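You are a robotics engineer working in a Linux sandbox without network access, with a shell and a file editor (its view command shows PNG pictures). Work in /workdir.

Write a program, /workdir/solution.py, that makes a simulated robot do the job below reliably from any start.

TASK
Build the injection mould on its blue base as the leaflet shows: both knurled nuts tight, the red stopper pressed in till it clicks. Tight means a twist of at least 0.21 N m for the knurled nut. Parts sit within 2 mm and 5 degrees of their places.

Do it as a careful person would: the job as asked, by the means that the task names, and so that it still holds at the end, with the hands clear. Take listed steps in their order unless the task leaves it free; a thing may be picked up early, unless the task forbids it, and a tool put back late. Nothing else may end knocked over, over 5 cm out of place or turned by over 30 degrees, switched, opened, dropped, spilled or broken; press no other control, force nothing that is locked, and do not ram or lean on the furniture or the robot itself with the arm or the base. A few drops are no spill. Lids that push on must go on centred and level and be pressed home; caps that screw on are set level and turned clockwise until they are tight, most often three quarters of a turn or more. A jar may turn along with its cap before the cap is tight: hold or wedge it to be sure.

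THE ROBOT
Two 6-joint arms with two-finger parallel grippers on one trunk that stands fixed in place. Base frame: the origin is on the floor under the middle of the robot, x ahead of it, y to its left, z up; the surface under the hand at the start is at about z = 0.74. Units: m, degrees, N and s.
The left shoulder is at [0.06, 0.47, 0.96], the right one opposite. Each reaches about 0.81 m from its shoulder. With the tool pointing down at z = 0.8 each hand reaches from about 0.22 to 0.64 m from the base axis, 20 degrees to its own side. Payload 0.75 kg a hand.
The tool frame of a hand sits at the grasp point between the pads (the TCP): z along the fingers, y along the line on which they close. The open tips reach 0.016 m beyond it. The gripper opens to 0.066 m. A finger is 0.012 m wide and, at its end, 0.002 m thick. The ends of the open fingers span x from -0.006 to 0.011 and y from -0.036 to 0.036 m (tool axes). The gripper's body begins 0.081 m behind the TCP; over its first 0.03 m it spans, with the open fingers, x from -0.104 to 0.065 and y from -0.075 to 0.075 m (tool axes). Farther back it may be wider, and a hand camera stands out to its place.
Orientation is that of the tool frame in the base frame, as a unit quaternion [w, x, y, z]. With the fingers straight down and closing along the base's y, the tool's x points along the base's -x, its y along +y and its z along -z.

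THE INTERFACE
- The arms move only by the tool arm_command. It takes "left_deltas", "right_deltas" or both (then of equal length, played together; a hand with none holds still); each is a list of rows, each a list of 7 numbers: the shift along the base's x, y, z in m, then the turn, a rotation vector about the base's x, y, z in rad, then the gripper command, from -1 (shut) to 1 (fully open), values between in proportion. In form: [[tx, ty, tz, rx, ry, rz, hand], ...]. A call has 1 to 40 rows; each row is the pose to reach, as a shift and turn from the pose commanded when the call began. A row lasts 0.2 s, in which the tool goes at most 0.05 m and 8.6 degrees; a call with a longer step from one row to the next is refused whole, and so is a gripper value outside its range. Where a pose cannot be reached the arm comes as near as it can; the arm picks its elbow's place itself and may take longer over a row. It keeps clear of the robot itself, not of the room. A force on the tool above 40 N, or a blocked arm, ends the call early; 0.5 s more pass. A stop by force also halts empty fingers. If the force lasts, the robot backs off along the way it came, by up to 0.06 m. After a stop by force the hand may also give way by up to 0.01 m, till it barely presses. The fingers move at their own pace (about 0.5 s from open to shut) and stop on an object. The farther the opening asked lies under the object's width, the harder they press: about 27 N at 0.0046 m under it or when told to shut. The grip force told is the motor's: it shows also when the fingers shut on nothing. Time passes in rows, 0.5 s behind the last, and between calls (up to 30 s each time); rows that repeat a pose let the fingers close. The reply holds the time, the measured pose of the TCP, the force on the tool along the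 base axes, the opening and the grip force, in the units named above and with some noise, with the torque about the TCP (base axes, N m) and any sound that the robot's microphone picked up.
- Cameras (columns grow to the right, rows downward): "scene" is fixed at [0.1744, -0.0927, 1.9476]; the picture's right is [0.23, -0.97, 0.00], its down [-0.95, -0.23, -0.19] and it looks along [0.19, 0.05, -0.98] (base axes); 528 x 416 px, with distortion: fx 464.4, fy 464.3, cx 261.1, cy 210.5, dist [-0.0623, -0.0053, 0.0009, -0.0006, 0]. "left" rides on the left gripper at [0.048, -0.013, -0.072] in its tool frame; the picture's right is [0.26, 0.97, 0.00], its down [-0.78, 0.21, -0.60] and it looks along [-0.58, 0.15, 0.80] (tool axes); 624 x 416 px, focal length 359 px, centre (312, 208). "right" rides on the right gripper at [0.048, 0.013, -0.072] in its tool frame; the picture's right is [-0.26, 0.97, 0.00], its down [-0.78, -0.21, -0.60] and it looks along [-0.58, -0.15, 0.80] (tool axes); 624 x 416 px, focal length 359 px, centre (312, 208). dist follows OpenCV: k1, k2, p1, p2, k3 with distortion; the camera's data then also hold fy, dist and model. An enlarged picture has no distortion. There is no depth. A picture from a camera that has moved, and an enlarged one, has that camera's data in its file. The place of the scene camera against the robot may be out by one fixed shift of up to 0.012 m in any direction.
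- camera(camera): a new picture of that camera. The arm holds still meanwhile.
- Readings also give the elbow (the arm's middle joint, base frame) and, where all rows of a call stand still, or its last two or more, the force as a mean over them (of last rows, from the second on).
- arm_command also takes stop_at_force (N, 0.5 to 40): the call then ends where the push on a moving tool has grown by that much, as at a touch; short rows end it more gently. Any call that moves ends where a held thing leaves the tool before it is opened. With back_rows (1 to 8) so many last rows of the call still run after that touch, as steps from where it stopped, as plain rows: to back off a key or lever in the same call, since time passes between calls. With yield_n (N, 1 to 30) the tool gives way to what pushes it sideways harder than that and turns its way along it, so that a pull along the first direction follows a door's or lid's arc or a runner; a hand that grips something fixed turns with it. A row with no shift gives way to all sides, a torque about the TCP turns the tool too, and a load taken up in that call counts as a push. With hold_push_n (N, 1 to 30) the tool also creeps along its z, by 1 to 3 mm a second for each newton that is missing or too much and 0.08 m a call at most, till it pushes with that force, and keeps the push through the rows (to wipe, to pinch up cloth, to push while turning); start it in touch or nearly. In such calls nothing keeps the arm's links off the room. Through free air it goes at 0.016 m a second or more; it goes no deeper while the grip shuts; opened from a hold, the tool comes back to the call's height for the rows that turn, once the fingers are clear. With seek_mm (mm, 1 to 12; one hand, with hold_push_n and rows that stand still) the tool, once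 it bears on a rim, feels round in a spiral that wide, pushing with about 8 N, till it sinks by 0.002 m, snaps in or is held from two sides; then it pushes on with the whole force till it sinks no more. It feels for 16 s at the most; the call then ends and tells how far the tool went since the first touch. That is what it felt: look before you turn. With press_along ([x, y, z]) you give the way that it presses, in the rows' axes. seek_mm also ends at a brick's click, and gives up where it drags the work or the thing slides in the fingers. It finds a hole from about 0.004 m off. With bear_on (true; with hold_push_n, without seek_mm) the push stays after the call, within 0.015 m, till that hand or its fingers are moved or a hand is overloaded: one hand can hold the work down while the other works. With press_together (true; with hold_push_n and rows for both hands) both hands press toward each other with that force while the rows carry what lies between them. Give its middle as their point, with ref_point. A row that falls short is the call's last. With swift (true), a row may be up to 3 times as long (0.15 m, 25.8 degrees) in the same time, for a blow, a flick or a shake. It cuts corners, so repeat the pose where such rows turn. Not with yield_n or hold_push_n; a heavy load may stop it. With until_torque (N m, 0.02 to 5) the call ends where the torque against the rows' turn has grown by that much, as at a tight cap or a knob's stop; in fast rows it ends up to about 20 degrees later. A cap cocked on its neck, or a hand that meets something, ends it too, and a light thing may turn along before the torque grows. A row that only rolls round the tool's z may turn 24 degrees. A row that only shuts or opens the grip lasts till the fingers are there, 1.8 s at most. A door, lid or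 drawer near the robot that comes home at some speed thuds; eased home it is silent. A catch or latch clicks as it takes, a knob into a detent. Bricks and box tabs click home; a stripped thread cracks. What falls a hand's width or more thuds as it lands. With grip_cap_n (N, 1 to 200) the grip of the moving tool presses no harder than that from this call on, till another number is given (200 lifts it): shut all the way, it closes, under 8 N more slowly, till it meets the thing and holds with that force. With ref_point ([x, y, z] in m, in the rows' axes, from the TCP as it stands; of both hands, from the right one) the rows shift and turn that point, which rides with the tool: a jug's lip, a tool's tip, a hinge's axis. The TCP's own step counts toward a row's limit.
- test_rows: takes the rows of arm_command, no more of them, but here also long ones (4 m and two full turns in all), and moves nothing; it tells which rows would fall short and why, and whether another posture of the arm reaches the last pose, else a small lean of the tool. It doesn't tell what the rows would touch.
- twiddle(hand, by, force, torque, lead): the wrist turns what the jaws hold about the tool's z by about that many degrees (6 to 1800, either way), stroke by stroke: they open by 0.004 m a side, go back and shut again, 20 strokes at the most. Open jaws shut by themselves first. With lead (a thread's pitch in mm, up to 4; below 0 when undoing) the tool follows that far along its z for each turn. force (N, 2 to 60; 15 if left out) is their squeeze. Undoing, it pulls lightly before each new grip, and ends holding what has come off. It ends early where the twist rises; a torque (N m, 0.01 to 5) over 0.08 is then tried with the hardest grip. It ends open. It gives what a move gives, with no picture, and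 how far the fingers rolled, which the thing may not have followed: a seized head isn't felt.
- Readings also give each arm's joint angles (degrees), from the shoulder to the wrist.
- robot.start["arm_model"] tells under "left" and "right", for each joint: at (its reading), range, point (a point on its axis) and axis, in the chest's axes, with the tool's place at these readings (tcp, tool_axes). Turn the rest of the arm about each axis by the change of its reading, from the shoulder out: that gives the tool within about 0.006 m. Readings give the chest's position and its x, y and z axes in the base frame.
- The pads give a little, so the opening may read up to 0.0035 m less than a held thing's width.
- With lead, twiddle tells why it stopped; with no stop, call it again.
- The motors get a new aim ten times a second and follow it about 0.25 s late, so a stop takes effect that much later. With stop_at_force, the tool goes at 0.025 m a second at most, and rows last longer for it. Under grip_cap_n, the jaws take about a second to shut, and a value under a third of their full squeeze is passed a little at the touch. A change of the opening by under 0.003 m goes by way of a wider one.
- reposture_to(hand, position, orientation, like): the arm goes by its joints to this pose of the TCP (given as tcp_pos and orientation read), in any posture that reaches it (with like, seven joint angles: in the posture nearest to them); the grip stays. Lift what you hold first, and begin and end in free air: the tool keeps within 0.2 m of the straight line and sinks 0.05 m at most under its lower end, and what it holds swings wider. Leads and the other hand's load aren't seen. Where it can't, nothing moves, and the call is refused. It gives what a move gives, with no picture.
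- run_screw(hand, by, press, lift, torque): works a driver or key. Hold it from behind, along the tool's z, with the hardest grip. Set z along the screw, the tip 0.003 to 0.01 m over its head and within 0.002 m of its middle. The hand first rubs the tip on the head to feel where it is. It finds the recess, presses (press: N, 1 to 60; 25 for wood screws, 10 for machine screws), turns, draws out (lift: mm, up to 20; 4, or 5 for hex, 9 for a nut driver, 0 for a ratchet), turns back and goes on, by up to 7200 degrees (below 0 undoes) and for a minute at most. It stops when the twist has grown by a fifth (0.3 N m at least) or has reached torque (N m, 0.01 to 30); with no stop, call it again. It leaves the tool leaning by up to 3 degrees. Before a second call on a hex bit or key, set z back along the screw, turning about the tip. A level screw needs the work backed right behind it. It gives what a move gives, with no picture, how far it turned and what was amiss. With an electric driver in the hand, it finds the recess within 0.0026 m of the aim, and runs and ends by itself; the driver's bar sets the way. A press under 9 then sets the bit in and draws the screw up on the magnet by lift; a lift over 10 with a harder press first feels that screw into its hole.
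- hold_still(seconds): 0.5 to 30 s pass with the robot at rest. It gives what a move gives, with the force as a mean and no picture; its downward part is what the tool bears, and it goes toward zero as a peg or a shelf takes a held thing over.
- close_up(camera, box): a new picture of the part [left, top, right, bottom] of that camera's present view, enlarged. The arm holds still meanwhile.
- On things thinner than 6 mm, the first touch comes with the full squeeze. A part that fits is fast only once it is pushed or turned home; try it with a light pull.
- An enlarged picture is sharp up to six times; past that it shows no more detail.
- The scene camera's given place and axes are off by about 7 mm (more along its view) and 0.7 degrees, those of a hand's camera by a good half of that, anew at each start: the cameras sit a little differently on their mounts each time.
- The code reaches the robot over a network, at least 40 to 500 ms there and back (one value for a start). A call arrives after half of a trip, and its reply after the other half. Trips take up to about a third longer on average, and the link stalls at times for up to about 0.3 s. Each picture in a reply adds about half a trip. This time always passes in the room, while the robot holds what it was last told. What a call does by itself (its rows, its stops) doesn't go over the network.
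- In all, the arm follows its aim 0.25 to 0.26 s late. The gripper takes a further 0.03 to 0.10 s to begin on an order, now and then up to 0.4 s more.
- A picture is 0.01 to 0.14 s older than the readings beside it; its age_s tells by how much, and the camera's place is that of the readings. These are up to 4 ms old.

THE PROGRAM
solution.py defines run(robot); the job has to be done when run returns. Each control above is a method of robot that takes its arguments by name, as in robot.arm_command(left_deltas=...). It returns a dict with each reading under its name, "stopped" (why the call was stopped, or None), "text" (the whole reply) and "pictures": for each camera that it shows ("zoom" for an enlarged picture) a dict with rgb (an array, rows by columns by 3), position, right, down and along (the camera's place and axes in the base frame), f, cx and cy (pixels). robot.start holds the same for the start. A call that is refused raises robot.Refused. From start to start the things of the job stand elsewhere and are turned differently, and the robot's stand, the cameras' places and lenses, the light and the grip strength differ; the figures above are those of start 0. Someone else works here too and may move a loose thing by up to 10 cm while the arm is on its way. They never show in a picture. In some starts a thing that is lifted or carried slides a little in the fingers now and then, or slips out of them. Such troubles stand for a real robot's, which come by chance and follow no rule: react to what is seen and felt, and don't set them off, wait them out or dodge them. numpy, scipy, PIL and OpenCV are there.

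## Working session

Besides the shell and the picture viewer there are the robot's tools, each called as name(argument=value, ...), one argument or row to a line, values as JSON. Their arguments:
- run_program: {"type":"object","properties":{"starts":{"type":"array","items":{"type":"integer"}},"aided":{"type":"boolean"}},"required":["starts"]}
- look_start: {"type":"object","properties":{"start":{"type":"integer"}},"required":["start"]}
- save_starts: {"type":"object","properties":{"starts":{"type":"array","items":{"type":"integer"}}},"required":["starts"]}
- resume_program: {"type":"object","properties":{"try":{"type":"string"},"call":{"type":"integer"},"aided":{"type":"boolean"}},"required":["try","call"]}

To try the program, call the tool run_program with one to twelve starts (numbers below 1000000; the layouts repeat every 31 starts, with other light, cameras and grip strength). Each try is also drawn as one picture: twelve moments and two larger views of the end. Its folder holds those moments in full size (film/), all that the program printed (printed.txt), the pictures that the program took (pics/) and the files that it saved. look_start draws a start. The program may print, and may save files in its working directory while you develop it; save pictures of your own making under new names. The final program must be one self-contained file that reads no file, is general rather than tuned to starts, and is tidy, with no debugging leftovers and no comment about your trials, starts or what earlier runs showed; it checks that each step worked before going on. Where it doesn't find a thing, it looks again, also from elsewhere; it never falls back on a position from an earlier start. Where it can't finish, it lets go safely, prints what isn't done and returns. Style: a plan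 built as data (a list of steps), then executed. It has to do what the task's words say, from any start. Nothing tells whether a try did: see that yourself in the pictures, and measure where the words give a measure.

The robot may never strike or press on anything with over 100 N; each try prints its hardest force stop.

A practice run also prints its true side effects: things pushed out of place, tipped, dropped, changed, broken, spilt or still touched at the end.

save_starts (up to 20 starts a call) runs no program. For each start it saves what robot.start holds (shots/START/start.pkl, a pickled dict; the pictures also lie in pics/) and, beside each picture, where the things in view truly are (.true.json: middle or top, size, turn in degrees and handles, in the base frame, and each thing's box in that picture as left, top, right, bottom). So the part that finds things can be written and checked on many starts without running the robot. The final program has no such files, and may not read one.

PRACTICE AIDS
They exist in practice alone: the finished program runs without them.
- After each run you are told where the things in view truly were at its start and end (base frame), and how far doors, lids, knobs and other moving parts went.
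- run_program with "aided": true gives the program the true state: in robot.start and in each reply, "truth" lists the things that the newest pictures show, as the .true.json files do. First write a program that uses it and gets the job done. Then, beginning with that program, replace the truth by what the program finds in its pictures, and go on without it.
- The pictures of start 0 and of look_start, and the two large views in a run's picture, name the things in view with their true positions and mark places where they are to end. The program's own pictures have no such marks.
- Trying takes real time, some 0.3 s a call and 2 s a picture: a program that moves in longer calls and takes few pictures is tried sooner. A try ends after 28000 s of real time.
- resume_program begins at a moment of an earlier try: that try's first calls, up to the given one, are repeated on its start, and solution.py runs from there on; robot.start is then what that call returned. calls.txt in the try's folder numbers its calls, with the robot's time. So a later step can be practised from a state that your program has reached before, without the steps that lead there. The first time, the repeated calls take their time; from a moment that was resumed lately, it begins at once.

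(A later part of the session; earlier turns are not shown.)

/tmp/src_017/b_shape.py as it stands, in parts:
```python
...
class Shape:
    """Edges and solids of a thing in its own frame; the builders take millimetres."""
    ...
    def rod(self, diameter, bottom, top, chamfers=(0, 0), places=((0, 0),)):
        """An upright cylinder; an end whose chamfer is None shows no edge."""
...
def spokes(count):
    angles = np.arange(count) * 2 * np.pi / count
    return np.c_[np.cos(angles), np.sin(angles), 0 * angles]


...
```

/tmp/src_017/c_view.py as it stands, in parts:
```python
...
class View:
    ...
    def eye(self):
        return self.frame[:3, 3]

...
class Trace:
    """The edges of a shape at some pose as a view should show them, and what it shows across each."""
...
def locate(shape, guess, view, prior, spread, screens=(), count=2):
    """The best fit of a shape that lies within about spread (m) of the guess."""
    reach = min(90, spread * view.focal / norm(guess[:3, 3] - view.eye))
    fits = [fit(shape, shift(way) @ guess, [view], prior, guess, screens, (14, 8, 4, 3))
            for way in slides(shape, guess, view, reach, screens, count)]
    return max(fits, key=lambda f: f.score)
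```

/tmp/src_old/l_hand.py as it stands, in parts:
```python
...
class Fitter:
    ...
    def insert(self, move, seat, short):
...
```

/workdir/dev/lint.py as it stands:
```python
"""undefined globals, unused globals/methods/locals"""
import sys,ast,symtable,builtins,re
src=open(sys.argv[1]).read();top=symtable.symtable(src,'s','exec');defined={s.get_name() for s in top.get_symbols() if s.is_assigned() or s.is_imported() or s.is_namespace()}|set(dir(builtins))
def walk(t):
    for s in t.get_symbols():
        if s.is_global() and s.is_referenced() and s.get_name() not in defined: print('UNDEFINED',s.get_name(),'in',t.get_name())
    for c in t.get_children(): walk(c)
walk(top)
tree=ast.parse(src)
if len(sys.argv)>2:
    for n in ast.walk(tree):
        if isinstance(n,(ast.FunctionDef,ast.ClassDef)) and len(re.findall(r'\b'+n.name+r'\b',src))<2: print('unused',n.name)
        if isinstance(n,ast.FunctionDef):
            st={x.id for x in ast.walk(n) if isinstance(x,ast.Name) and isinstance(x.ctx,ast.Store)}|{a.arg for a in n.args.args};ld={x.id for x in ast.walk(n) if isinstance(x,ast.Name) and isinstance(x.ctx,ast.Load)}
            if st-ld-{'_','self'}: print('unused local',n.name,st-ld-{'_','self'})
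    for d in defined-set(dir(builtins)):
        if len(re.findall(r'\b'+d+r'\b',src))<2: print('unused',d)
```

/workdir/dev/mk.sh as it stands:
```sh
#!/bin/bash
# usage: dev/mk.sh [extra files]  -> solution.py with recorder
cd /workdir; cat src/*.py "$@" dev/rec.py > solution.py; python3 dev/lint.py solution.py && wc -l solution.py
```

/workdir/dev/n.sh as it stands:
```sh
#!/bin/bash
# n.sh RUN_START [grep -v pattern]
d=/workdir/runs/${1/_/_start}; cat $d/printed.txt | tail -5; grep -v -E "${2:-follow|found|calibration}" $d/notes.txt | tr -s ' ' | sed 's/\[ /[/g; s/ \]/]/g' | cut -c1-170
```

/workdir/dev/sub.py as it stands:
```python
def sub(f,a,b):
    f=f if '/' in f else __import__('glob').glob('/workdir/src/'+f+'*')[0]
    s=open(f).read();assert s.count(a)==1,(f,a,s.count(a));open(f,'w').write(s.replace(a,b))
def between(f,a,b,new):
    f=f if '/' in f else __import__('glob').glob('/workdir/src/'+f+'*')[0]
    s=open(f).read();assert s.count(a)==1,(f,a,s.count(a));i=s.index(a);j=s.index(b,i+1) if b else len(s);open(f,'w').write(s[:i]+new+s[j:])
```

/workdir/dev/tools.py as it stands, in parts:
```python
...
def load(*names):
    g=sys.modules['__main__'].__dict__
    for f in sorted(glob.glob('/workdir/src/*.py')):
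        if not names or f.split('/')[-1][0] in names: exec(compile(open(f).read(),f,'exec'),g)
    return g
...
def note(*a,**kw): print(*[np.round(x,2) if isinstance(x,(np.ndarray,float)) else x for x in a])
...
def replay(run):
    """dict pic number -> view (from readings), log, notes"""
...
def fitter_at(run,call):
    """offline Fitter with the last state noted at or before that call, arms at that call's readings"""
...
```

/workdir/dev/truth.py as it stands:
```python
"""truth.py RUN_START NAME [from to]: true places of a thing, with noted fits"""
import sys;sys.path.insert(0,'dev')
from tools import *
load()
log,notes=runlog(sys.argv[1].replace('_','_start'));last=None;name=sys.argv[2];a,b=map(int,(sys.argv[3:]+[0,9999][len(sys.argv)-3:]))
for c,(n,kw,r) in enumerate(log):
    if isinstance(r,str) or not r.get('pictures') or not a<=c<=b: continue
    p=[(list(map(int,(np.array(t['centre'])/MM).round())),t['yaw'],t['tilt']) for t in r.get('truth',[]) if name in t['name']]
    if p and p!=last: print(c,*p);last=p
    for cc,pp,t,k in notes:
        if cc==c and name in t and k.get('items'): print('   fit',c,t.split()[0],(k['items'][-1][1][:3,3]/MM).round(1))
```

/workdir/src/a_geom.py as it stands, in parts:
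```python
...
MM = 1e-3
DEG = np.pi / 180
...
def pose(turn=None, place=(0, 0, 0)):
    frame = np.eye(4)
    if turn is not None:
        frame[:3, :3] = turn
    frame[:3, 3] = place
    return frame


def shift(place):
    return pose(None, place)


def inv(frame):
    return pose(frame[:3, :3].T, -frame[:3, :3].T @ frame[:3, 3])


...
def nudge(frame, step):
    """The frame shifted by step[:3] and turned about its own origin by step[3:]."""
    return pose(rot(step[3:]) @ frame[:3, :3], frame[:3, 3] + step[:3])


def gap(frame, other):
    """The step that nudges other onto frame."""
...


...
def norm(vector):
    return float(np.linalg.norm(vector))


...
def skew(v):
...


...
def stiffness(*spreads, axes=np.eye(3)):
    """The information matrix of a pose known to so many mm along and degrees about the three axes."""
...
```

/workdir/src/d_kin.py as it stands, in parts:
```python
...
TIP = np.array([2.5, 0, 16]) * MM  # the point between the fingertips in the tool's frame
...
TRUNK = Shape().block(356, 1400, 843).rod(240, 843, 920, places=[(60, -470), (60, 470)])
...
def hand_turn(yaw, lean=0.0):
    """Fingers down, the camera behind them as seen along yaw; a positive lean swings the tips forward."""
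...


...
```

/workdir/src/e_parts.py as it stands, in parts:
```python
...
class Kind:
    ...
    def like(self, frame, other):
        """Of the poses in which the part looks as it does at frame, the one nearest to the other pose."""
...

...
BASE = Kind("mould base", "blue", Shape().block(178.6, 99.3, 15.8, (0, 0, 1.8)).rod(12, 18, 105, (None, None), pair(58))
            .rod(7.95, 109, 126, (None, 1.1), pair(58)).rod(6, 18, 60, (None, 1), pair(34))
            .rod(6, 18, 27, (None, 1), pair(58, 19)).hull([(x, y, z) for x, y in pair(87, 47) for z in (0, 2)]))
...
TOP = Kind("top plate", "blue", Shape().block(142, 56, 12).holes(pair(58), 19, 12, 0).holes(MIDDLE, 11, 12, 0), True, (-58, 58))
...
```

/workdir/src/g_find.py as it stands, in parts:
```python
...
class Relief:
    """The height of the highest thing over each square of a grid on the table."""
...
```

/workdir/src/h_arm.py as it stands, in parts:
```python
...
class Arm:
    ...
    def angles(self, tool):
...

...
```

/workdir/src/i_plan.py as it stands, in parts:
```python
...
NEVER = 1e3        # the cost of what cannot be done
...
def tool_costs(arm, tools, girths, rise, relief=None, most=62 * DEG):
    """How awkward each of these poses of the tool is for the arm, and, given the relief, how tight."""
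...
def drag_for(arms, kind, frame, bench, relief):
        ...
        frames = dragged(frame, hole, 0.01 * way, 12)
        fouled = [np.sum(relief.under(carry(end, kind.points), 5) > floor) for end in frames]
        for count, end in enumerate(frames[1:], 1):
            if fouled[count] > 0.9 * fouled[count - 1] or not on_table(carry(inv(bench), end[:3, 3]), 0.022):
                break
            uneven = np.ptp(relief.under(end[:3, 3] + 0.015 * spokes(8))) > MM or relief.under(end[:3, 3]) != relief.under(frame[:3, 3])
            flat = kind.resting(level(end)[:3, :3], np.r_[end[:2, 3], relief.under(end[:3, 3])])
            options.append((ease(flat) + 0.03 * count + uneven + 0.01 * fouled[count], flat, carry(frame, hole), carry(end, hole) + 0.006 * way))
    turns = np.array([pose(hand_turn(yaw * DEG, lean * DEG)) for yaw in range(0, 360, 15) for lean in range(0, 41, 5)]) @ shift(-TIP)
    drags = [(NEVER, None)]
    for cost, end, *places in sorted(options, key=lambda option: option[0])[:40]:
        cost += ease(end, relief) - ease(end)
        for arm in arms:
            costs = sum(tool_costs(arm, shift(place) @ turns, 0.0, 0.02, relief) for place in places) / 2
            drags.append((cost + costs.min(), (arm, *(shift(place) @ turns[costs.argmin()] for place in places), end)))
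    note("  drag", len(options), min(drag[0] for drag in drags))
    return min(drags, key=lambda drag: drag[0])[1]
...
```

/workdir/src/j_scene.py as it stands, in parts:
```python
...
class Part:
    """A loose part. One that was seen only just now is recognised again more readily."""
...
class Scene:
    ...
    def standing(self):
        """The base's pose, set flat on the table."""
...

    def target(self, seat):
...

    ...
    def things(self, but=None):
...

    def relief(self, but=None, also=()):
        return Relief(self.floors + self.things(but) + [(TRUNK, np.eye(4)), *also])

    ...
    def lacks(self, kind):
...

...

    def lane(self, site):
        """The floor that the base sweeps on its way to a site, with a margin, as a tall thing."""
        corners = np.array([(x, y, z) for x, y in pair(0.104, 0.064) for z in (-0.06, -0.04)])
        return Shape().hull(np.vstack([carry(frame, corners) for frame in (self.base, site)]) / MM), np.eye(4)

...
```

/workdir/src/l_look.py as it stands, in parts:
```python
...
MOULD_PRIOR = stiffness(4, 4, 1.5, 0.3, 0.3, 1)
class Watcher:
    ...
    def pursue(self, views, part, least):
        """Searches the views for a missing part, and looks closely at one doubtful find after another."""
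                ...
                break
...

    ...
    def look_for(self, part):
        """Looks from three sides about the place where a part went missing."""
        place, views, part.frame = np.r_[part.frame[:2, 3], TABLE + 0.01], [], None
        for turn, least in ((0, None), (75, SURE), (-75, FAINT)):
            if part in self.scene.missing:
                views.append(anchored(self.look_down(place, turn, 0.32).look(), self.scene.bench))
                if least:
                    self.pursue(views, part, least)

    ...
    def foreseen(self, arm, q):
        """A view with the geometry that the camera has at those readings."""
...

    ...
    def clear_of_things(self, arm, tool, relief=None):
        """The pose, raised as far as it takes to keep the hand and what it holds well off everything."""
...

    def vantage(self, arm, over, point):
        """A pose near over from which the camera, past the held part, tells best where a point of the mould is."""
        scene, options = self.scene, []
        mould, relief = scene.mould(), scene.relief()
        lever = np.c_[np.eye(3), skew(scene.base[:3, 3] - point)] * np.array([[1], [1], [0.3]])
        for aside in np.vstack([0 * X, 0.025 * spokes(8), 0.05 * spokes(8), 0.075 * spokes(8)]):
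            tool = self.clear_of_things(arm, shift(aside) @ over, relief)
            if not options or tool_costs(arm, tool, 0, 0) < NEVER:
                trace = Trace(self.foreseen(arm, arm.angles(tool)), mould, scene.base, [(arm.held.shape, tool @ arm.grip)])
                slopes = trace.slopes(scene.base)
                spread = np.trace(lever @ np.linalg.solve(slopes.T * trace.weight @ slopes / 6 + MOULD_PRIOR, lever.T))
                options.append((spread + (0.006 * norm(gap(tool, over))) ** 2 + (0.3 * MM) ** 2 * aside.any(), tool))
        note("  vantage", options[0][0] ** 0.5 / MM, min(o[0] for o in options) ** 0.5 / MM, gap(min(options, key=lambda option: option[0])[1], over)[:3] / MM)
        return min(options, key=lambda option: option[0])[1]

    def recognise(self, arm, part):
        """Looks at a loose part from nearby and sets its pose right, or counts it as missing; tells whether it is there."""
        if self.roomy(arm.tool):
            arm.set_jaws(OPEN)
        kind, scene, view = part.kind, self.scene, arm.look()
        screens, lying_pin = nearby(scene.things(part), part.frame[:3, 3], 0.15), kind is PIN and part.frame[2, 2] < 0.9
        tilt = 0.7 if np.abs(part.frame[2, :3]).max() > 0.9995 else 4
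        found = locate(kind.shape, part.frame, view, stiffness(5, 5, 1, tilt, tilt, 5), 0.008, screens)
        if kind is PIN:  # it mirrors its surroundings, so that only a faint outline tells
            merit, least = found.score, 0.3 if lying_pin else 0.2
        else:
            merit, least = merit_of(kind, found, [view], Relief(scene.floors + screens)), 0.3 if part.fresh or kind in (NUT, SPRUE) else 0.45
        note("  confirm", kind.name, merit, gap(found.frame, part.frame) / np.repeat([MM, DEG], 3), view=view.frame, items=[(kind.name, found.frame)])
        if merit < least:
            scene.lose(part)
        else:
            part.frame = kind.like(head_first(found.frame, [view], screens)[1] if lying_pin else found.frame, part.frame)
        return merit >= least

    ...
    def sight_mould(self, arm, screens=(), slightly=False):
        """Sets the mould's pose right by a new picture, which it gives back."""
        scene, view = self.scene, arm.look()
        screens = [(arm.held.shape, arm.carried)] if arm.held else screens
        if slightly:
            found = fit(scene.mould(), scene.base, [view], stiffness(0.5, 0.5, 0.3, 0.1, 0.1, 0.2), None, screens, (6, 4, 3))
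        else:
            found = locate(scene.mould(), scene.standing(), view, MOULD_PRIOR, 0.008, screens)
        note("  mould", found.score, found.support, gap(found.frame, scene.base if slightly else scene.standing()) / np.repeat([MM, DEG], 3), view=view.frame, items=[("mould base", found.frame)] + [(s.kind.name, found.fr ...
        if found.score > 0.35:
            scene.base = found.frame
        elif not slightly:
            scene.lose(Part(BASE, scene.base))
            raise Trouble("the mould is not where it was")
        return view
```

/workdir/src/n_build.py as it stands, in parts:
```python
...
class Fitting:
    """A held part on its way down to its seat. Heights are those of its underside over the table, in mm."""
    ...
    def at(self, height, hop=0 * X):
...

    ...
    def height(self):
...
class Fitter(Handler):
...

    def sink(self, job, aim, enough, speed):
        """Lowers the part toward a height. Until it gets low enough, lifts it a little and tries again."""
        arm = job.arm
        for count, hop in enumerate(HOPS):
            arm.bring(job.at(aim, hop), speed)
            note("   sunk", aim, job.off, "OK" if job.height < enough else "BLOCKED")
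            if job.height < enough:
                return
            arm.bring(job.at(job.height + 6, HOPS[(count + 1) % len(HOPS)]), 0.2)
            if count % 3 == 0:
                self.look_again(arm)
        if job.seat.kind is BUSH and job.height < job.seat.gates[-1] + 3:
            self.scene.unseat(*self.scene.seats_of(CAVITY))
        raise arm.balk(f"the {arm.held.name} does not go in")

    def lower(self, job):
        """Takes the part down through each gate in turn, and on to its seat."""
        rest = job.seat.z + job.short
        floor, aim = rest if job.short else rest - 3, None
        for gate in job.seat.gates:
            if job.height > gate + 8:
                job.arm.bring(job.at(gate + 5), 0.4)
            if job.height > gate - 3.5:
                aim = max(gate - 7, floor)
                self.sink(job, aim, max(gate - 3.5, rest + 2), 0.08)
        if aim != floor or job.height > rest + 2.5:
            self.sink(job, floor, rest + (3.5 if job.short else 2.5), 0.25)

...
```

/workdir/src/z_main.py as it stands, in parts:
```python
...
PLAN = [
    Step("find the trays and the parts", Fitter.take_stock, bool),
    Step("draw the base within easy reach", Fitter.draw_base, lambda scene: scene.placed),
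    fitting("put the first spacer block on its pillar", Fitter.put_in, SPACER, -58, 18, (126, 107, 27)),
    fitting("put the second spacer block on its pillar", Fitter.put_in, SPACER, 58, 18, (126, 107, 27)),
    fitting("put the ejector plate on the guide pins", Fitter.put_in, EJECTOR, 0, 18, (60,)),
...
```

```bash
cd /workdir; python3 dev/truth.py 026_44 "core plate" 306 345 | head -4; cat > /tmp/e.py <<'E'
import sys;sys.path.insert(0,'dev')
from sub import *
between('l_','    def vantage','    def recognise','''    def vantage(self, arm, over, point):
        """A pose near over from which the camera, well past the held part, tells best where a point of the mould is."""
        scene, options = self.scene, []
        mould, relief = scene.mould(), scene.relief()
        lever = np.c_[np.eye(3), skew(scene.base[:3, 3] - point)] * np.array([[1], [1], [0.3]])
        asides = np.vstack([0 * X] + [radius * spokes(8) for radius in (0.025, 0.05, 0.075, 0.1)])
        for turn, aside in itertools.product((0, -35, 35) if arm.held.plate else (0,), asides):
            tool = self.clear_of_things(arm, nudge(over, np.r_[aside, turn * DEG * Z]), relief)
            if not options or tool_costs(arm, tool, 0, 0) < NEVER:
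                screens = [(arm.held.shape, shift(way) @ tool @ arm.grip) for way in 0.003 * spokes(3)]
                trace = Trace(self.foreseen(arm, arm.angles(tool)), mould, scene.base, screens)
                slopes = trace.slopes(scene.base)
                spread = np.trace(lever @ np.linalg.solve(slopes.T * trace.weight @ slopes / 6 + MOULD_PRIOR, lever.T))
                detour = norm(gap(tool, over) * [1, 1, 1, 0.12, 0.12, 0.12])
                options.append((spread + (0.006 * detour) ** 2 + (0.3 * MM) ** 2 * bool(options), tool))
        note("  vantage", options[0][0] ** 0.5 / MM, min(o[0] for o in options) ** 0.5 / MM, gap(min(options, key=lambda option: option[0])[1], over)[[0, 1, 2, 5]] / MM)
        return min(options, key=lambda option: option[0])[1]

''')
sub('l_','''        """Sets the mould's pose right by a new picture, which it gives back."""''','''        """Sets the mould's pose right by a new picture, if that shows enough of it; gives the picture."""''')
sub('l_','''        elif not slightly:
            scene.lose''','''        elif not slightly and Trace(view, scene.mould(), scene.base, screens).weight.sum() > 70:
            scene.lose''')
sub('l_','''                if least:
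                    self.pursue(views, part, least)''','''                if part.kind is BASE and self.scene.fitted:
                    self.scene.search_mould(views[-1], part)
                elif least:
                    self.pursue(views, part, least)''')
sub('j_','''        return Relief(self.floors + self.things(but) + [(TRUNK, np.eye(4)), *also])''','''        """What is in the way; a mould that has gone missing may stand anywhere near its old place."""
        astray = [(Shape().rod(340, -63, 63), self.base)] * (self.lacks(BASE) and self.base is not None)
        return Relief(self.floors + self.things(but) + astray + [(TRUNK, np.eye(4)), *also])''')
sub('j_','''    def lane(self''','''    def search_mould(self, view, part):
        """Takes up the missing base, with what is built on it, if the view shows it near its old place."""
        guesses = [nudge(self.standing(), np.r_[0 * X, turn * DEG * Z]) for turn in range(-30, 31, 6)]
        found = max((locate(self.mould(), guess, view, stiffness(60, 60, 1.5, 0.3, 0.3, 5), 0.1) for guess in guesses), key=lambda f: f.score)
        note("found mould", found.score, gap(found.frame, self.base) / np.repeat([MM, DEG], 3))
        if found.score > 0.45:
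            self.missing.remove(part)
            self.base, self.placed = found.frame, norm(gap(found.frame, self.base)[:2]) < 0.012

    def lane(self''')
sub('z_','lambda scene: scene.placed)','lambda scene: scene.placed and not scene.lacks(BASE))')
sub('i_','''    turns = np.array([pose(hand_turn(yaw * DEG, lean * DEG)) for yaw in range(0, 360, 15) for lean in range(0, 41, 5)]) @ shift(-TIP)''','''    turns = np.array([pose(hand_turn(yaw * DEG, lean * DEG)) @ shift(-TIP - lean / 8 * MM * X)  # leaning fingers dip their lower corner
                      for yaw in range(0, 360, 15) for lean in range(0, 41, 5)])''')
sub('n_','''    def sink(self, job, aim, enough, speed):
        """Lowers the part toward a height. Until it gets low enough, lifts it a little and tries again."""''','''    def sink(self, job, aim, enough, speed, doubt=0):
        """Lowers the part toward a height. Until it gets low enough, or at length within doubt of that, lifts it a little and tries again."""''')
sub('n_','''            if job.height < enough:
                return
''','''            if job.height < enough + min(0.4 * count, doubt):
                return
''')
sub('n_','max(gate - 3.5, rest + 2), 0.08)','max(gate - 3.5, rest + 2), 0.08, 1.2)')
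sub('n_','(3.5 if job.short else 2.5), 0.25)','(3.5 if job.short else 2.5), 0.25, 2)')
E
python3 /tmp/e.py; cat > /tmp/t.py <<'E'
import sys,time;sys.path.insert(0,'dev')
from tools import *
load()
for c in (499,564,678,775):
    f,log,notes=fitter_at('026_start47',c);arm=f.arms[1];sc=f.scene;sc.missing=[]
    held=[kw for cc,p,t,kw in notes if cc==c-1][0]['items'][0][1];arm.held=TOP;arm.grip=inv(arm.tool)@held;arm.girth=.056;sc.loose=[p for p in sc.loose if p.kind is not TOP]
    seat=PLAN[16].act.keywords['seat'];job=Fitting(sc,arm,seat,TOP.like(sc.target(seat),held));t=time.time()
    f.vantage(arm,job.at(148)@inv(arm.grip),sc.target(seat)[:3,3]);print(time.time()-t)
f,log,notes=fitter_at('026_start47',499);sc=f.scene;V,_,_=replay('026_start47');b=sc.base.copy();rng=np.random.default_rng(0)
for p in (140,141,142,188,189,190,225,226,227):
    for k in range(2):
        sc.base=nudge(b,np.r_[rng.uniform(-.07,.07,2)*k,0,0,0,rng.uniform(-.3,.3)*k]);part=Part(BASE,b);sc.missing=[part];t=time.time()
        print(p,(gap(b,sc.base)[[0,1,5]]/[MM,MM,DEG]).round(),end=' ');sc.search_mould(V[p](),part)
E
OMP_NUM_THREADS=1 python3 /tmp/t.py
```

```text
308 ([342, 4, 813], -88.0, 1)
   fit 308 grip [340.3   3.6 813.5]
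316 ([343, 3, 815], -88.0, 0)
   fit 316 grip [340.2   3.6 814.7]
  vantage 5.68 1.0 [-70.71 -70.71   0.     0.  ]
0.3918135166168213
  vantage 5.68 1.0 [-70.71 -70.71   0.     0.  ]
0.4313652515411377
  vantage 5.68 0.95 [-70.71 -70.71   0.     0.  ]
0.43427443504333496
  vantage 5.68 0.85 [-70.71 -70.71   0.     0.  ]
0.3980984687805176
140 [0. 0. 0.] found mould 0.74 [-1.58 -0.98  1.19  0.19 -0.72  0.22]
140 [ 68. -44. -14.] found mould 0.29 [ 24.01 -25.42   2.33  -0.08  -0.18 -13.91]
141 [0. 0. 0.] found mould 0.73 [-1.67 -1.06  1.28  0.19 -0.71  0.21]
141 [-61. -44.  17.] found mould 0.73 [-62.57 -45.24   1.25   0.09  -0.73  17.3 ]
142 [0. 0. 0.] found mould 0.72 [-1.38 -1.09  2.47 -0.16 -0.27  0.22]
142 [ 45. -51.  -1.] found mould 0.21 [ 39.69 -65.83   2.43   0.01  -0.03  -5.32]
188 [0. 0. 0.] found mould 0.73 [-1.78 -1.33  1.35  0.34 -0.47  0.06]
188 [ 53. -24.  -5.] found mould 0.73 [ 50.82 -25.22   1.35   0.36  -0.45  -5.  ]
189 [0. 0. 0.] found mould 0.74 [-1.51 -1.11  1.47  0.24 -0.55  0.05]
189 [-67. -26.  -5.] found mould 0.74 [-68.82 -27.08   1.46   0.27  -0.54  -5.12]
190 [0. 0. 0.] found mould 0.7 [-1.44 -1.66  2.15 -0.01 -0.14  0.04]
190 [-31.  -4.   7.] found mould 0.7 [-32.45  -5.21   2.15  -0.01  -0.14   6.57]
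225 [0. 0. 0.] found mould 0.74 [-17.6   -6.34   1.33   0.21  -0.92 -10.9 ]
225 [ 20. -10.   6.] found mould 0.74 [  2.31 -16.35   1.34   0.17  -0.93  -4.77]
226 [0. 0. 0.] found mould 0.73 [-17.57  -6.32   1.02   0.28  -0.85 -10.89]
226 [-55.  38.  -4.] found mould 0.73 [-72.22  31.88   1.03   0.3   -0.84 -15.13]
227 [0. 0. 0.] found mould 0.68 [-17.81  -6.8    2.25   0.09  -0.85 -11.1 ]
227 [ 36. -53.  15.] found mould 0.68 [ 18.65 -59.43   2.49  -0.04  -0.83   4.02]
```

```bash
cd /workdir; export OMP_NUM_THREADS=1; dev/mk.sh; (python3 dev/mock.py 16 19 2>&1 | tail -6 | cut -c1-200) & (python3 dev/mock.py 10 2 2>&1 | tail -6 | cut -c1-200); wait
```

```text
2359 solution.py
=== start 10
The mould is built.
sim 1116 s, 96 pics, cpu 36 {'draw the base within easy re': 2, 'put the top plate on the bus': 2, 'screw the second knurled nut': 3}
=== start 2
The mould is built.
sim 1078 s, 106 pics, cpu 40 {'draw the base within easy re': 5, 'put the core plate on the pi': 2, 'screw the second knurled nut': 3}
The mould is built.
sim 1052 s, 100 pics, cpu 36 {'draw the base within easy re': 3, 'put the top plate on the bus': 2, 'screw the second knurled nut': 3}
=== start 19
The mould is built.
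sim 1140 s, 108 pics, cpu 42 {'draw the base within easy re': 4, 'put the ejector plate on the': 2, 'put the retainer plate over ': 2, 'put the first return spring ': 2, 'put the core plate on the pi'
    (4, 'draw the base within eas', 'finger', 'shift_part', '<genexpr>') 13.4
```

run_program(
  starts=[50,57,58,59],
  aided=true,
)

```text
start 50: the program ran to its end; ended at 1971 s after 1027 calls; force stops 0; side effects: mould core plate is still touched; picture: runs/027_start50/film.png
truly, at the start (base frame, m): mould base middle [0.55, -0.066, 0.803], turned -92.0 degrees; ejector plate middle [0.386, -0.073, 0.745], turned 89.0 degrees; retainer plate middle [0.435, 0.27, 0.752], turned -90.0 degrees; core plate middle [0.645, 0.15, 0.756], turned -90.0 degrees; cavity plate middle [0.378, -0.269, 0.758], turned -90.0 degrees; top plate middle [0.712, -0.456, 0.752], turned -99.0 degrees; spacer block middle [0.343, 0.037, 0.761], turned -176.0 degrees; ejector pin middle [0.51, 0.295, 0.779], turned -90.0 degrees; return spring middle [0.447, 0.379, 0.751], turned 98.0 degrees; core insert middle [0.748, 0.265, 0.749], turned -32.0 degrees; guide bush middle [0.497, -0.349, 0.763], turned -42.0 degrees; spacer block middle [0.459, 0.046, 0.768], turned 169.0 degrees; ejector pin middle [0.51, 0.235, 0.779], turned -90.0 degrees; return spring middle [0.687, 0.251, 0.759], turned 77.0 degrees; core insert middle [0.589, 0.245, 0.757], turned 6.0 degrees; sprue bush middle [0.716, -0.276, 0.756], turned 7.0 degrees
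truly, at the end (base frame, m): mould base middle [0.388, -0.101, 0.803], turned -94.0 degrees; ejector plate middle [0.389, -0.101, 0.763], turned 86.0 degrees; retainer plate middle [0.388, -0.1, 0.772], turned 86.0 degrees; core plate middle [0.042, -0.181, 0.105], turned -38.0 degrees; cavity plate middle [0.451, -0.276, 0.758], turned -180.0 degrees; top plate middle [0.712, -0.456, 0.752], turned -99.0 degrees; spacer block middle [0.392, -0.043, 0.779], turned -95.0 degrees; ejector pin middle [0.39, -0.084, 0.795], turned -17.0 degrees; return spring middle [0.391, -0.066, 0.788], turned 74.0 degrees; core insert middle [0.748, 0.265, 0.749], turned -32.0 degrees; guide bush middle [0.497, -0.349, 0.763], turned -42.0 degrees; spacer block middle [0.384, -0.158, 0.779], turned -94.0 degrees; ejector pin middle [0.387, -0.118, 0.795], turned -154.0 degrees; return spring middle [0.386, -0.135, 0.788], turned -19.0 degrees; core insert middle [0.589, 0.245, 0.757], turned 6.0 degrees; guide bush middle [0.584, -0.473, 0.763], turned 94.0 degrees
Trouble: the arm was stopped: stopped in row 12 (right hand): the held thing left the tool; the commanded pose is now the measured one
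Trouble: the mould is not where it was
Trouble: the arm was stopped: stopped in row 9 (left hand): the held thing left the tool; the commanded pose is now the measured one
Trouble: the arm was stopped: stopped in row 5 (left hand): the held thing left the tool; the commanded pose is now the measured one
Trouble: the core plate was not found
Trouble: the core plate was not found
Trouble: the core plate was not found
Trouble: the core plate was not found
Trouble: the core plate was not found
Trouble: the core plate was not found
Trouble: the core plate was not found
Trouble: the core plate was not found
Trouble: the core plate was not found
Trouble: the core plate was not found
Trouble: the core plate was not found
Trouble: the core plate was not found
Trouble: the core plate was not found
Trouble: the core plate was not found
Trouble: the core plate was not found
Trouble: the core plate was not found
Trouble: the core plate was not found
Not done: put the core plate on the pillars
Not done: put the first core insert into its pocket
Not done: put the second core insert into its pocket
Not done: lay the cavity plate on the core plate
Not done: put the first guide bush on its pillar
Not done: put the second guide bush on its pillar
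Not done: put the top plate on the bushes
Not done: screw the first knurled nut tight
Not done: screw the second knurled nut tight
Not done: put the sprue bush into the top plate
Not done: put the locating ring round the sprue bush
Not done: press the stopper in till it clicks

start 57: the program ran to its end; ended at 1308 s after 631 calls; force stops 0; side effects: none; picture: runs/027_start57/film.png
truly, at the start (base frame, m): mould base middle [0.547, 0.014, 0.803], turned -105.0 degrees; ejector plate middle [0.397, 0.159, 0.753], turned 78.0 degrees; retainer plate middle [0.435, 0.37, 0.752], turned -90.0 degrees; core plate middle [0.645, 0.25, 0.756], turned -90.0 degrees; cavity plate middle [0.41, -0.253, 0.758], turned 160.0 degrees; top plate middle [0.645, -0.2, 0.754], turned -90.0 degrees; spacer block middle [0.538, 0.26, 0.769], turned -90.0 degrees; ejector pin middle [0.51, 0.395, 0.779], turned -90.0 degrees; return spring middle [0.668, 0.371, 0.759], turned -104.0 degrees; core insert middle [0.631, 0.355, 0.757], turned -55.0 degrees; guide bush middle [0.354, -0.368, 0.755], turned 149.0 degrees; spacer block middle [0.556, 0.159, 0.769], turned -88.0 degrees; ejector pin middle [0.51, 0.335, 0.779], turned -90.0 degrees; return spring middle [0.475, 0.159, 0.759], turned -5.0 degrees; core insert middle [0.522, 0.5, 0.749], turned -166.0 degrees; guide bush middle [0.432, -0.438, 0.755], turned -26.0 degrees
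truly, at the end (base frame, m): mould base middle [0.389, 0.034, 0.803], turned -90.0 degrees; core plate middle [0.389, 0.034, 0.809], turned -90.0 degrees; cavity plate middle [0.389, 0.034, 0.827], turned -91.0 degrees; top plate middle [0.39, 0.035, 0.843], turned -90.0 degrees; spacer block middle [0.389, -0.024, 0.779], turned -91.0 degrees; sprue bush middle [0.39, 0.035, 0.847], turned -12.0 degrees; locating ring middle [0.39, 0.035, 0.854], turned 168.0 degrees; knurled nut middle [0.389, -0.024, 0.856], turned 84.0 degrees; knurled nut middle [0.39, 0.092, 0.856], turned -26.0 degrees; dust stopper middle [0.39, 0.035, 0.866], turned 66.0 degrees; ejector parts board middle [0.535, 0.3, 0.75], turned -90.0 degrees
Trouble: the knurled nut is not where it was
Trouble: the arm was stopped: stopped in row 13 (right hand): the held thing left the tool; the commanded pose is now the measured one
The mould is built.

start 58: the program ran to its end; ended at 1468 s after 731 calls; force stops 0; side effects: none; picture: runs/027_start58/film.png
truly, at the start (base frame, m): mould base middle [0.523, 0.015, 0.803], turned -87.0 degrees; ejector plate middle [0.435, 0.235, 0.753], turned -90.0 degrees; retainer plate middle [0.435, 0.37, 0.752], turned -90.0 degrees; core plate middle [0.645, 0.25, 0.756], turned -90.0 degrees; cavity plate middle [0.423, -0.257, 0.758], turned 10.0 degrees; top plate middle [0.705, -0.366, 0.753], turned 94.0 degrees; spacer block middle [0.538, 0.26, 0.769], turned -90.0 degrees; ejector pin middle [0.51, 0.395, 0.779], turned -90.0 degrees; return spring middle [0.44, 0.169, 0.759], turned 93.0 degrees; core insert middle [0.637, 0.35, 0.757], turned -147.0 degrees; guide bush middle [0.391, 0.023, 0.755], turned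 28.0 degrees; spacer block middle [0.513, 0.175, 0.769], turned -127.0 degrees; ejector pin middle [0.51, 0.335, 0.779], turned -90.0 degrees; return spring middle [0.76, 0.392, 0.751], turned 117.0 degrees; core insert middle [0.498, 0.469, 0.749], turned 91.0 degrees; guide bush middle [0.479, -0.432, 0.755], turned 70.0 degrees
truly, at the end (base frame, m): mould base middle [0.392, 0.04, 0.803], turned -86.0 degrees; ejector plate middle [0.392, 0.04, 0.763], turned 94.0 degrees; core plate middle [0.392, 0.04, 0.809], turned -86.0 degrees; cavity plate middle [0.392, 0.041, 0.827], turned -86.0 degrees; top plate middle [0.391, 0.04, 0.843], turned 94.0 degrees; spacer block middle [0.388, 0.098, 0.779], turned -86.0 degrees; spacer block middle [0.397, -0.018, 0.779], turned 94.0 degrees; sprue bush middle [0.391, 0.04, 0.847], turned 103.0 degrees; locating ring middle [0.391, 0.04, 0.854], turned 39.0 degrees; knurled nut middle [0.396, -0.018, 0.856], turned 81.0 degrees; knurled nut middle [0.388, 0.098, 0.856], turned -63.0 degrees; dust stopper middle [0.391, 0.04, 0.866], turned -173.0 degrees; ejector parts board middle [0.535, 0.3, 0.75], turned -90.0 degrees; cavity parts board middle [0.535, -0.25, 0.75], turned -90.0 degrees
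Trouble: the arm was stopped: stopped in row 11 (left hand): the held thing left the tool; the commanded pose is now the measured one
Trouble: the cavity plate does not sit right
Trouble: the arm was stopped: stopped in row 9 (right hand): the held thing left the tool; the commanded pose is now the measured one
The mould is built.

start 59: the program ran to its end; ended at 1286 s after 719 calls; force stops 0; side effects: none; picture: runs/027_start59/film.png
truly, at the start (base frame, m): mould base middle [0.566, 0.091, 0.803], turned -83.0 degrees; ejector plate middle [0.407, 0.222, 0.753], turned -86.0 degrees; retainer plate middle [0.435, 0.42, 0.752], turned -90.0 degrees; core plate middle [0.645, 0.3, 0.756], turned -90.0 degrees; cavity plate middle [0.44, -0.15, 0.758], turned -90.0 degrees; top plate middle [0.678, -0.197, 0.754], turned 172.0 degrees; spacer block middle [0.375, 0.085, 0.761], turned 53.0 degrees; ejector pin middle [0.51, 0.445, 0.779], turned -90.0 degrees; return spring middle [0.491, 0.519, 0.746], turned -178.0 degrees; core insert middle [0.382, 0.517, 0.749], turned 26.0 degrees; guide bush middle [0.36, -0.013, 0.755], turned 150.0 degrees; spacer block middle [0.561, 0.216, 0.769], turned -93.0 degrees; ejector pin middle [0.51, 0.385, 0.779], turned -90.0 degrees; return spring middle [0.463, 0.163, 0.751], turned 64.0 degrees; core insert middle [0.731, 0.459, 0.749], turned 90.0 degrees; guide bush middle [0.502, -0.18, 0.763], turned -169.0 degrees
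truly, at the end (base frame, m): mould base middle [0.394, 0.045, 0.803], turned -91.0 degrees; ejector plate middle [0.395, 0.045, 0.763], turned 89.0 degrees; retainer plate middle [0.394, 0.045, 0.772], turned -91.0 degrees; core plate middle [0.395, 0.045, 0.809], turned -91.0 degrees; cavity plate middle [0.394, 0.045, 0.827], turned -91.0 degrees; top plate middle [0.394, 0.044, 0.843], turned -90.0 degrees; spacer block middle [0.395, 0.103, 0.779], turned -91.0 degrees; spacer block middle [0.394, -0.013, 0.779], turned -89.0 degrees; sprue bush middle [0.394, 0.045, 0.847], turned 21.0 degrees; locating ring middle [0.395, 0.045, 0.854], turned 126.0 degrees; knurled nut middle [0.395, 0.103, 0.856], turned 155.0 degrees; knurled nut middle [0.394, -0.013, 0.856], turned -105.0 degrees; dust stopper middle [0.394, 0.045, 0.866], turned 138.0 degrees; ejector parts board middle [0.535, 0.35, 0.75], turned -90.0 degrees
Trouble: the return spring is not where it was
Trouble: the locating ring is not where it was
The mould is built.
```

```bash
cd /workdir; dev/n.sh 027_50 'calibration|vantage|roll|settled' | awk '/core plate on the pill/{f=1} f' | cut -c1-150 | head -60; dev/n.sh 027_50 'calibration|roll|settled|follow' | grep -B7 -A5 "mould is not where" | cut -c1-150 | tail -14; python3 dev/truth.py 027_50 "core plate" 0 480 | grep -v fit
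```

```text
 687.0 c330 p78 STEP put the core plate on the pillars 1
 687.0 c330 p78 drag 460 1.20
 694.0 c331 p78 follow left 21 miss [1.9 0.2 0.8] [0.08 0.35 -0.87 0.07 0.51 0.1] F [8.2, -4.8, -2.1] w 66.0 
 694.0 c332 p79 confirm core plate 0.81 [0.16 1.09 0.4 -0.09 0.47 -0.1]
 697.5 c334 p79 follow left 5 miss [0.9 0.4 -0.6] [0.07 0.03 0.15 -0.03 -0.46 0.] F [2.5, -0.6, 1.9] w 0.0 
 699.4 c335 p79 follow left 5 miss [0. 0.6 -1.2] [0.02 0.14 -0.07 0.13 0.05 0.08] F [-7.0, 4.4, 0.5] w 0.0 
 702.9 c336 p79 follow left 13 miss [5.7 1.7 5.2] [0.45 -0.13 -0.67 -0.21 0.12 0.17] F [7.8, -2.6, -1.1] w 0.0 
 704.8 c337 p79 follow left 5 miss [4.2 2.2 5.1] [0.41 -0.37 -0.21 -0.13 -0.03 -0.09] F [4.0, -1.4, -0.9] w 0.0 
 705.9 c338 p79 follow left 1 miss [0.4 -0. 0.2] [-0.05 -0.01 0.04 0.42 -0.16 -0.18] F [0.3, 0.0, -0.6] w 0.0 
 705.9 c338 p79 dragged [-66. 0. 0.] [0.05 0.87 5.17] 31.06
 708.0 c339 p79 follow left 6 miss [0.6 -0.9 0.4] [-0.03 0.11 -0.29 -0.07 0.14 -0.02] F [5.6, -3.5, -3.6] w 0.0 
 710.8 c340 p79 follow left 9 miss [0.4 0.5 -0.3] [0.02 -0.07 0.19 0.12 -0.26 0.01] F [5.4, -2.9, -0.3] w 66.0 
 714.1 c342 p80 follow left 10 miss [-0.2 0.7 -1.3] [0.04 -0.05 0.32 -0.03 -0.18 0.1] F [-5.1, 5.9, 0.4] w 66.0 
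 714.1 c343 p81 found core plate [590.2 158.32 756.5] tilt 0 0.79
 714.1 c343 p81 STEP put the core plate on the pillars 2
 719.2 c344 p81 follow left 16 miss [-0.1 -0.2 0.6] [-0.03 -0.04 -0.06 0.14 0.12 -0.06] F [0.7, -1.4, 2.0] w 66.0 
 719.2 c345 p82 confirm core plate 0.82 [0.56 0.51 -0.22 0.06 0.12 0.14]
 721.4 c346 p82 follow left 5 miss [0. 0.9 -0.5] [0.02 -0. 0.03 0.4 -0.01 -0.51] F [-2.2, 0.6, 1.9] w 66.0 
 723.3 c347 p82 follow left 5 miss [-0.1 0.8 -0.8] [0.01 0.06 -0.07 0.54 0.09 -0.64] F [-3.0, 1.0, 1.7] w 66.0 
 724.9 c348 p82 gripped core plate 55.80 of 56.00 33.40
 727.5 c349 p82 TROUBLE Trouble('the arm was stopped: stopped in row 9 (left hand): the held thing left the tool; the commanded pose is now the measur
 729.4 c350 p82 follow left 5 miss [8.2 0.8 23.1] [0.36 -1.69 -0.83 0.31 0.16 -0.69] F [-0.2, -0.2, -3.5] w 0.0 
 732.2 c352 p82 follow right 5 miss [1.1 -0.2 2.3] [0.03 -0.2 -0.29 -0.07 -0.14 0.02] F [-3.0, -0.5, -2.6] w 59.5 
 736.1 c354 p82 follow left 10 miss [0.7 -0.6 0.9] [0.05 0.03 -0.21 -0.18 0.01 0.36] F [5.1, -3.4, 0.5] w 65.6 
 739.5 c356 p83 follow left 10 miss [-0.2 0.6 -0.6] [0.02 0.07 -0.03 0.01 0.19 0.36] F [-4.0, 5.1, -0.4] w 65.6 
 739.5 c357 p84 found core plate [591.49 159.09 756.52] tilt 0 0.78
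 739.5 c357 p84 STEP put the core plate on the pillars 3
 745.3 c358 p84 follow left 20 miss [-1.1 0.7 -1.7] [-0.01 -0. 0.31 0.06 -0.13 0.04] F [-1.3, 0.7, 0.4] w 65.6 
 745.3 c359 p85 confirm core plate 0.85 [0.21 0.9 -0.47 -0.18 0.42 0.2]
 747.5 c360 p85 follow left 5 miss [0.1 0. -0.] [-0.09 0.01 -0.06 0.47 -0.01 -0.36] F [-5.0, 2.0, 1.3] w 65.6 
 749.6 c361 p85 follow left 6 miss [-0.9 0.9 -2.1] [0.01 0.17 -0.01 0.19 0.21 -0.23] F [-4.7, 2.0, 0.8] w 65.6 
 751.2 c362 p85 gripped core plate 55.80 of 56.00 33.30
 756.9 c363 p85 follow left 23 miss [-0.3 -1.9 1.4] [-0.17 0.13 -0.46 0.27 0.03 -0.16] F [-0.1, -0.6, -6.4] w 55.8 
 756.9 c364 p86 grip core plate 0.85 [-4.33 0.16 8.46 -0.27 -2.54 -0.14]
 756.9 c365 p87 mould 0.69 153.48 [0.61 0.29 -1.76 0.39 0.02 -0.05]
 759.2 c366 p87 TROUBLE Trouble('the arm was stopped: stopped in row 5 (left hand): the held thing left the tool; the commanded pose is now the measur
 761.1 c367 p87 follow left 5 miss [-6.4 -5.9 26.3] [-0.83 -2.27 -0.09 0.15 -0.54 -0.31] F [0.4, -2.5, -1.9] w 0.0 
 763.9 c369 p87 follow right 5 miss [1.7 0.2 2.2] [0.01 -0.13 -0.32 0.06 -0.28 -0.02] F [-2.4, 0.0, -3.2] w 59.5 
 770.4 c371 p87 follow left 23 miss [1.8 1.1 -0.1] [0.27 0.44 -0.27 0.06 -0.07 0.23] F [2.3, -1.5, 1.7] w 0.0 
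 774.2 c372 p87 follow right 14 miss [-1. -0.5 -1.1] [0.18 -0.08 0.32 -0.16 -0.19 0.42] F [-2.1, -4.2, -0.6] w 65.6 
 778.5 c374 p88 follow right 15 miss [-0.6 -0.7 -0.4] [-0.02 -0.1 0.22 0.04 -0.03 0.08] F [-3.5, -3.1, -0.7] w 65.6 
 785.4 c376 p89 follow right 25 miss [-0.5 -0.9 -0.3] [0.12 0.07 -0.05 -0.22 0.37 -0.05] F [-2.1, -6.1, -1.6] w 65.6 
 785.4 c377 p90 STEP put the core plate on the pillars 4
 790.6 c378 p90 follow right 17 miss [-1.1 0.1 0.2] [-0.01 -0.14 0.04 0.04 0.22 -0.22] F [2.8, 0.4, 1.7] w 65.6 
 793.3 c379 p90 follow left 9 miss [1.2 1.2 -0.7] [0.14 0.27 -0.16 0.11 -0.09 0.06] F [-3.7, -2.1, -1.1] w 66.0 
 796.2 c381 p91 follow left 9 miss [0.2 1. -0.3] [-0.02 0.02 0.01 0.31 0.04 -0.06] F [-4.2, 1.8, -1.7] w 66.0 
 799.0 c383 p92 follow left 8 miss [1.4 0.3 -0.2] [0.08 0.31 -0.44 0.12 0.29 -0.06] F [-4.4, 3.2, -1.4] w 66.0 
 801.4 c385 p93 follow left 6 miss [1.8 -1.3 0.6] [0.04 0.29 -0.57 0.1 0.06 0.12] F [-1.0, 2.0, -0.9] w 66.0 
 803.9 c387 p94 follow left 7 miss [1.3 2. 0.9] [0.15 -0.1 0.01 0.25 0.14 0.15] F [-4.5, 5.5, -2.3] w 66.0 
 808.5 c389 p95 follow left 17 miss [-1.4 0.7 -0.2] [0.03 -0.24 0.4 -0.12 -0.08 0.21] F [1.5, -1.8, -1.2] w 66.0 
 812.4 c391 p96 follow left 14 miss [0.2 -0. -0.6] [0.01 0.08 -0.02 -0.03 -0.02 -0.19] F [-7.0, 1.9, -3.4] w 66.0 
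 815.6 c393 p97 follow left 10 miss [0. -0.7 -0.2] [-0.11 0.02 -0. 0.06 0.01 -0.12] F [-6.9, -0.6, -2.7] w 66.0 
 819.7 c395 p98 follow left 15 miss [1. 0.5 -0.2] [0.07 0.21 -0.28 -0.06 0.07 0.1] F [6.0, 0.2, 0.5] w 66.0 
 823.5 c397 p99 follow left 13 miss [0.4 0.6 0.3] [0.08 0.08 -0.1 0.09 0.03 0.23] F [2.0, 0.2, 1.7] w 66.0 
 826.2 c398 p99 follow right 9 miss [-0.4 -1.1 -0.5] [-0.13 -0.19 0.26 -0.16 -0.32 -0.] F [-3.4, 1.8, -2.3] w 65.6 
 829.1 c400 p100 follow right 9 miss [-0.4 0.3 -0.4] [0.06 -0.03 0.12 0.03 -0.1 0.] F [-3.7, -2.4, -1.2] w 65.6 
 831.9 c402 p101 follow right 8 miss [-0.2 0.7 -0.1] [0.1 0.05 -0.06 -0.02 -0.04 -0.09] F [-4.6, -4.4, -1.8] w 65.6 
 834.2 c404 p102 follow right 6 miss [-0.7 0.4 0.2] [0.17 0.06 -0.14 -0.11 0.16 0.23] F [-2.5, -5.3, -1.2] w 65.6 
 836.8 c406 p103 follow right 7 miss [2.1 -1.2 0.4] [-0.21 0.16 -0.35 -0.15 0.2 -0.19] F [-4.5, -4.7, -1.5] w 65.6 
 841.3 c408 p104 follow right 17 miss [0. -0.3 -0.9] [0.03 -0.01 0.2 -0.14 -0.22 -0.14] F [4.8, 3.7, 0.5] w 65.6 
 245.3 c117 p33 mould 0.36 69.52 [-6.85 0.93 -2.1 -0.11 0.06 1.69]
 245.3 c117 p33 STEP put the first spacer block on its pillar 1
 259.2 c121 p34 confirm spacer block 0.83 [1. -0.45 -1.3 -0.11 0.26 0.1]
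 265.3 c124 p34 gripped spacer block 55.80 of 55.90 32.90
 265.3 c124 p34 vantage 2.04 0.84 [-53.03 -53.03 0. 0.]
 271.2 c126 p35 grip spacer block 0.78 [0.34 -0.25 3.66 0.24 -0.82 0.13]
 271.2 c127 p36 mould 0.33 28.82 [-0.97 -0.99 -0.62 0.01 -0.03 -0.31]
 271.2 c127 p36 TROUBLE Trouble('the mould is not where it was')
 276.5 c129 p37 grip spacer block 0.81 [1.52 0.04 5.97 -0.13 0.42 -0.01]
 285.1 c135 p38 confirm spacer block 0.81 [-0.82 -0.68 -1.01 0.12 0.5 -0.01]
 293.5 c139 p40 found mould base [386.45 -97.83 804.1] tilt 0 0.69
 293.5 c139 p40 STEP draw the base within easy reach 6
 293.5 c139 p40 site None from [386.45 -97.83 804.1]
0 ([645, 150, 756], -90.0, 0)
341 ([594, 154, 756], -63.0, 0)
355 ([595, 155, 756], -63.0, 0)
364 ([288, -101, 888], -94.0, 2)
365 ([288, -102, 888], -94.0, 2)
373 ([47, -176, 109], -34.0, 128)
375 ([46, -176, 109], -34.0, 128)
390 ([46, -176, 109], -34.0, 129)
399 ([46, -176, 109], -35.0, 129)
409 ([42, -177, 107], -40.0, 131)
413 ([42, -177, 107], -40.0, 132)
418 ([42, -177, 107], -39.0, 132)
437 ([43, -177, 107], -39.0, 132)
```

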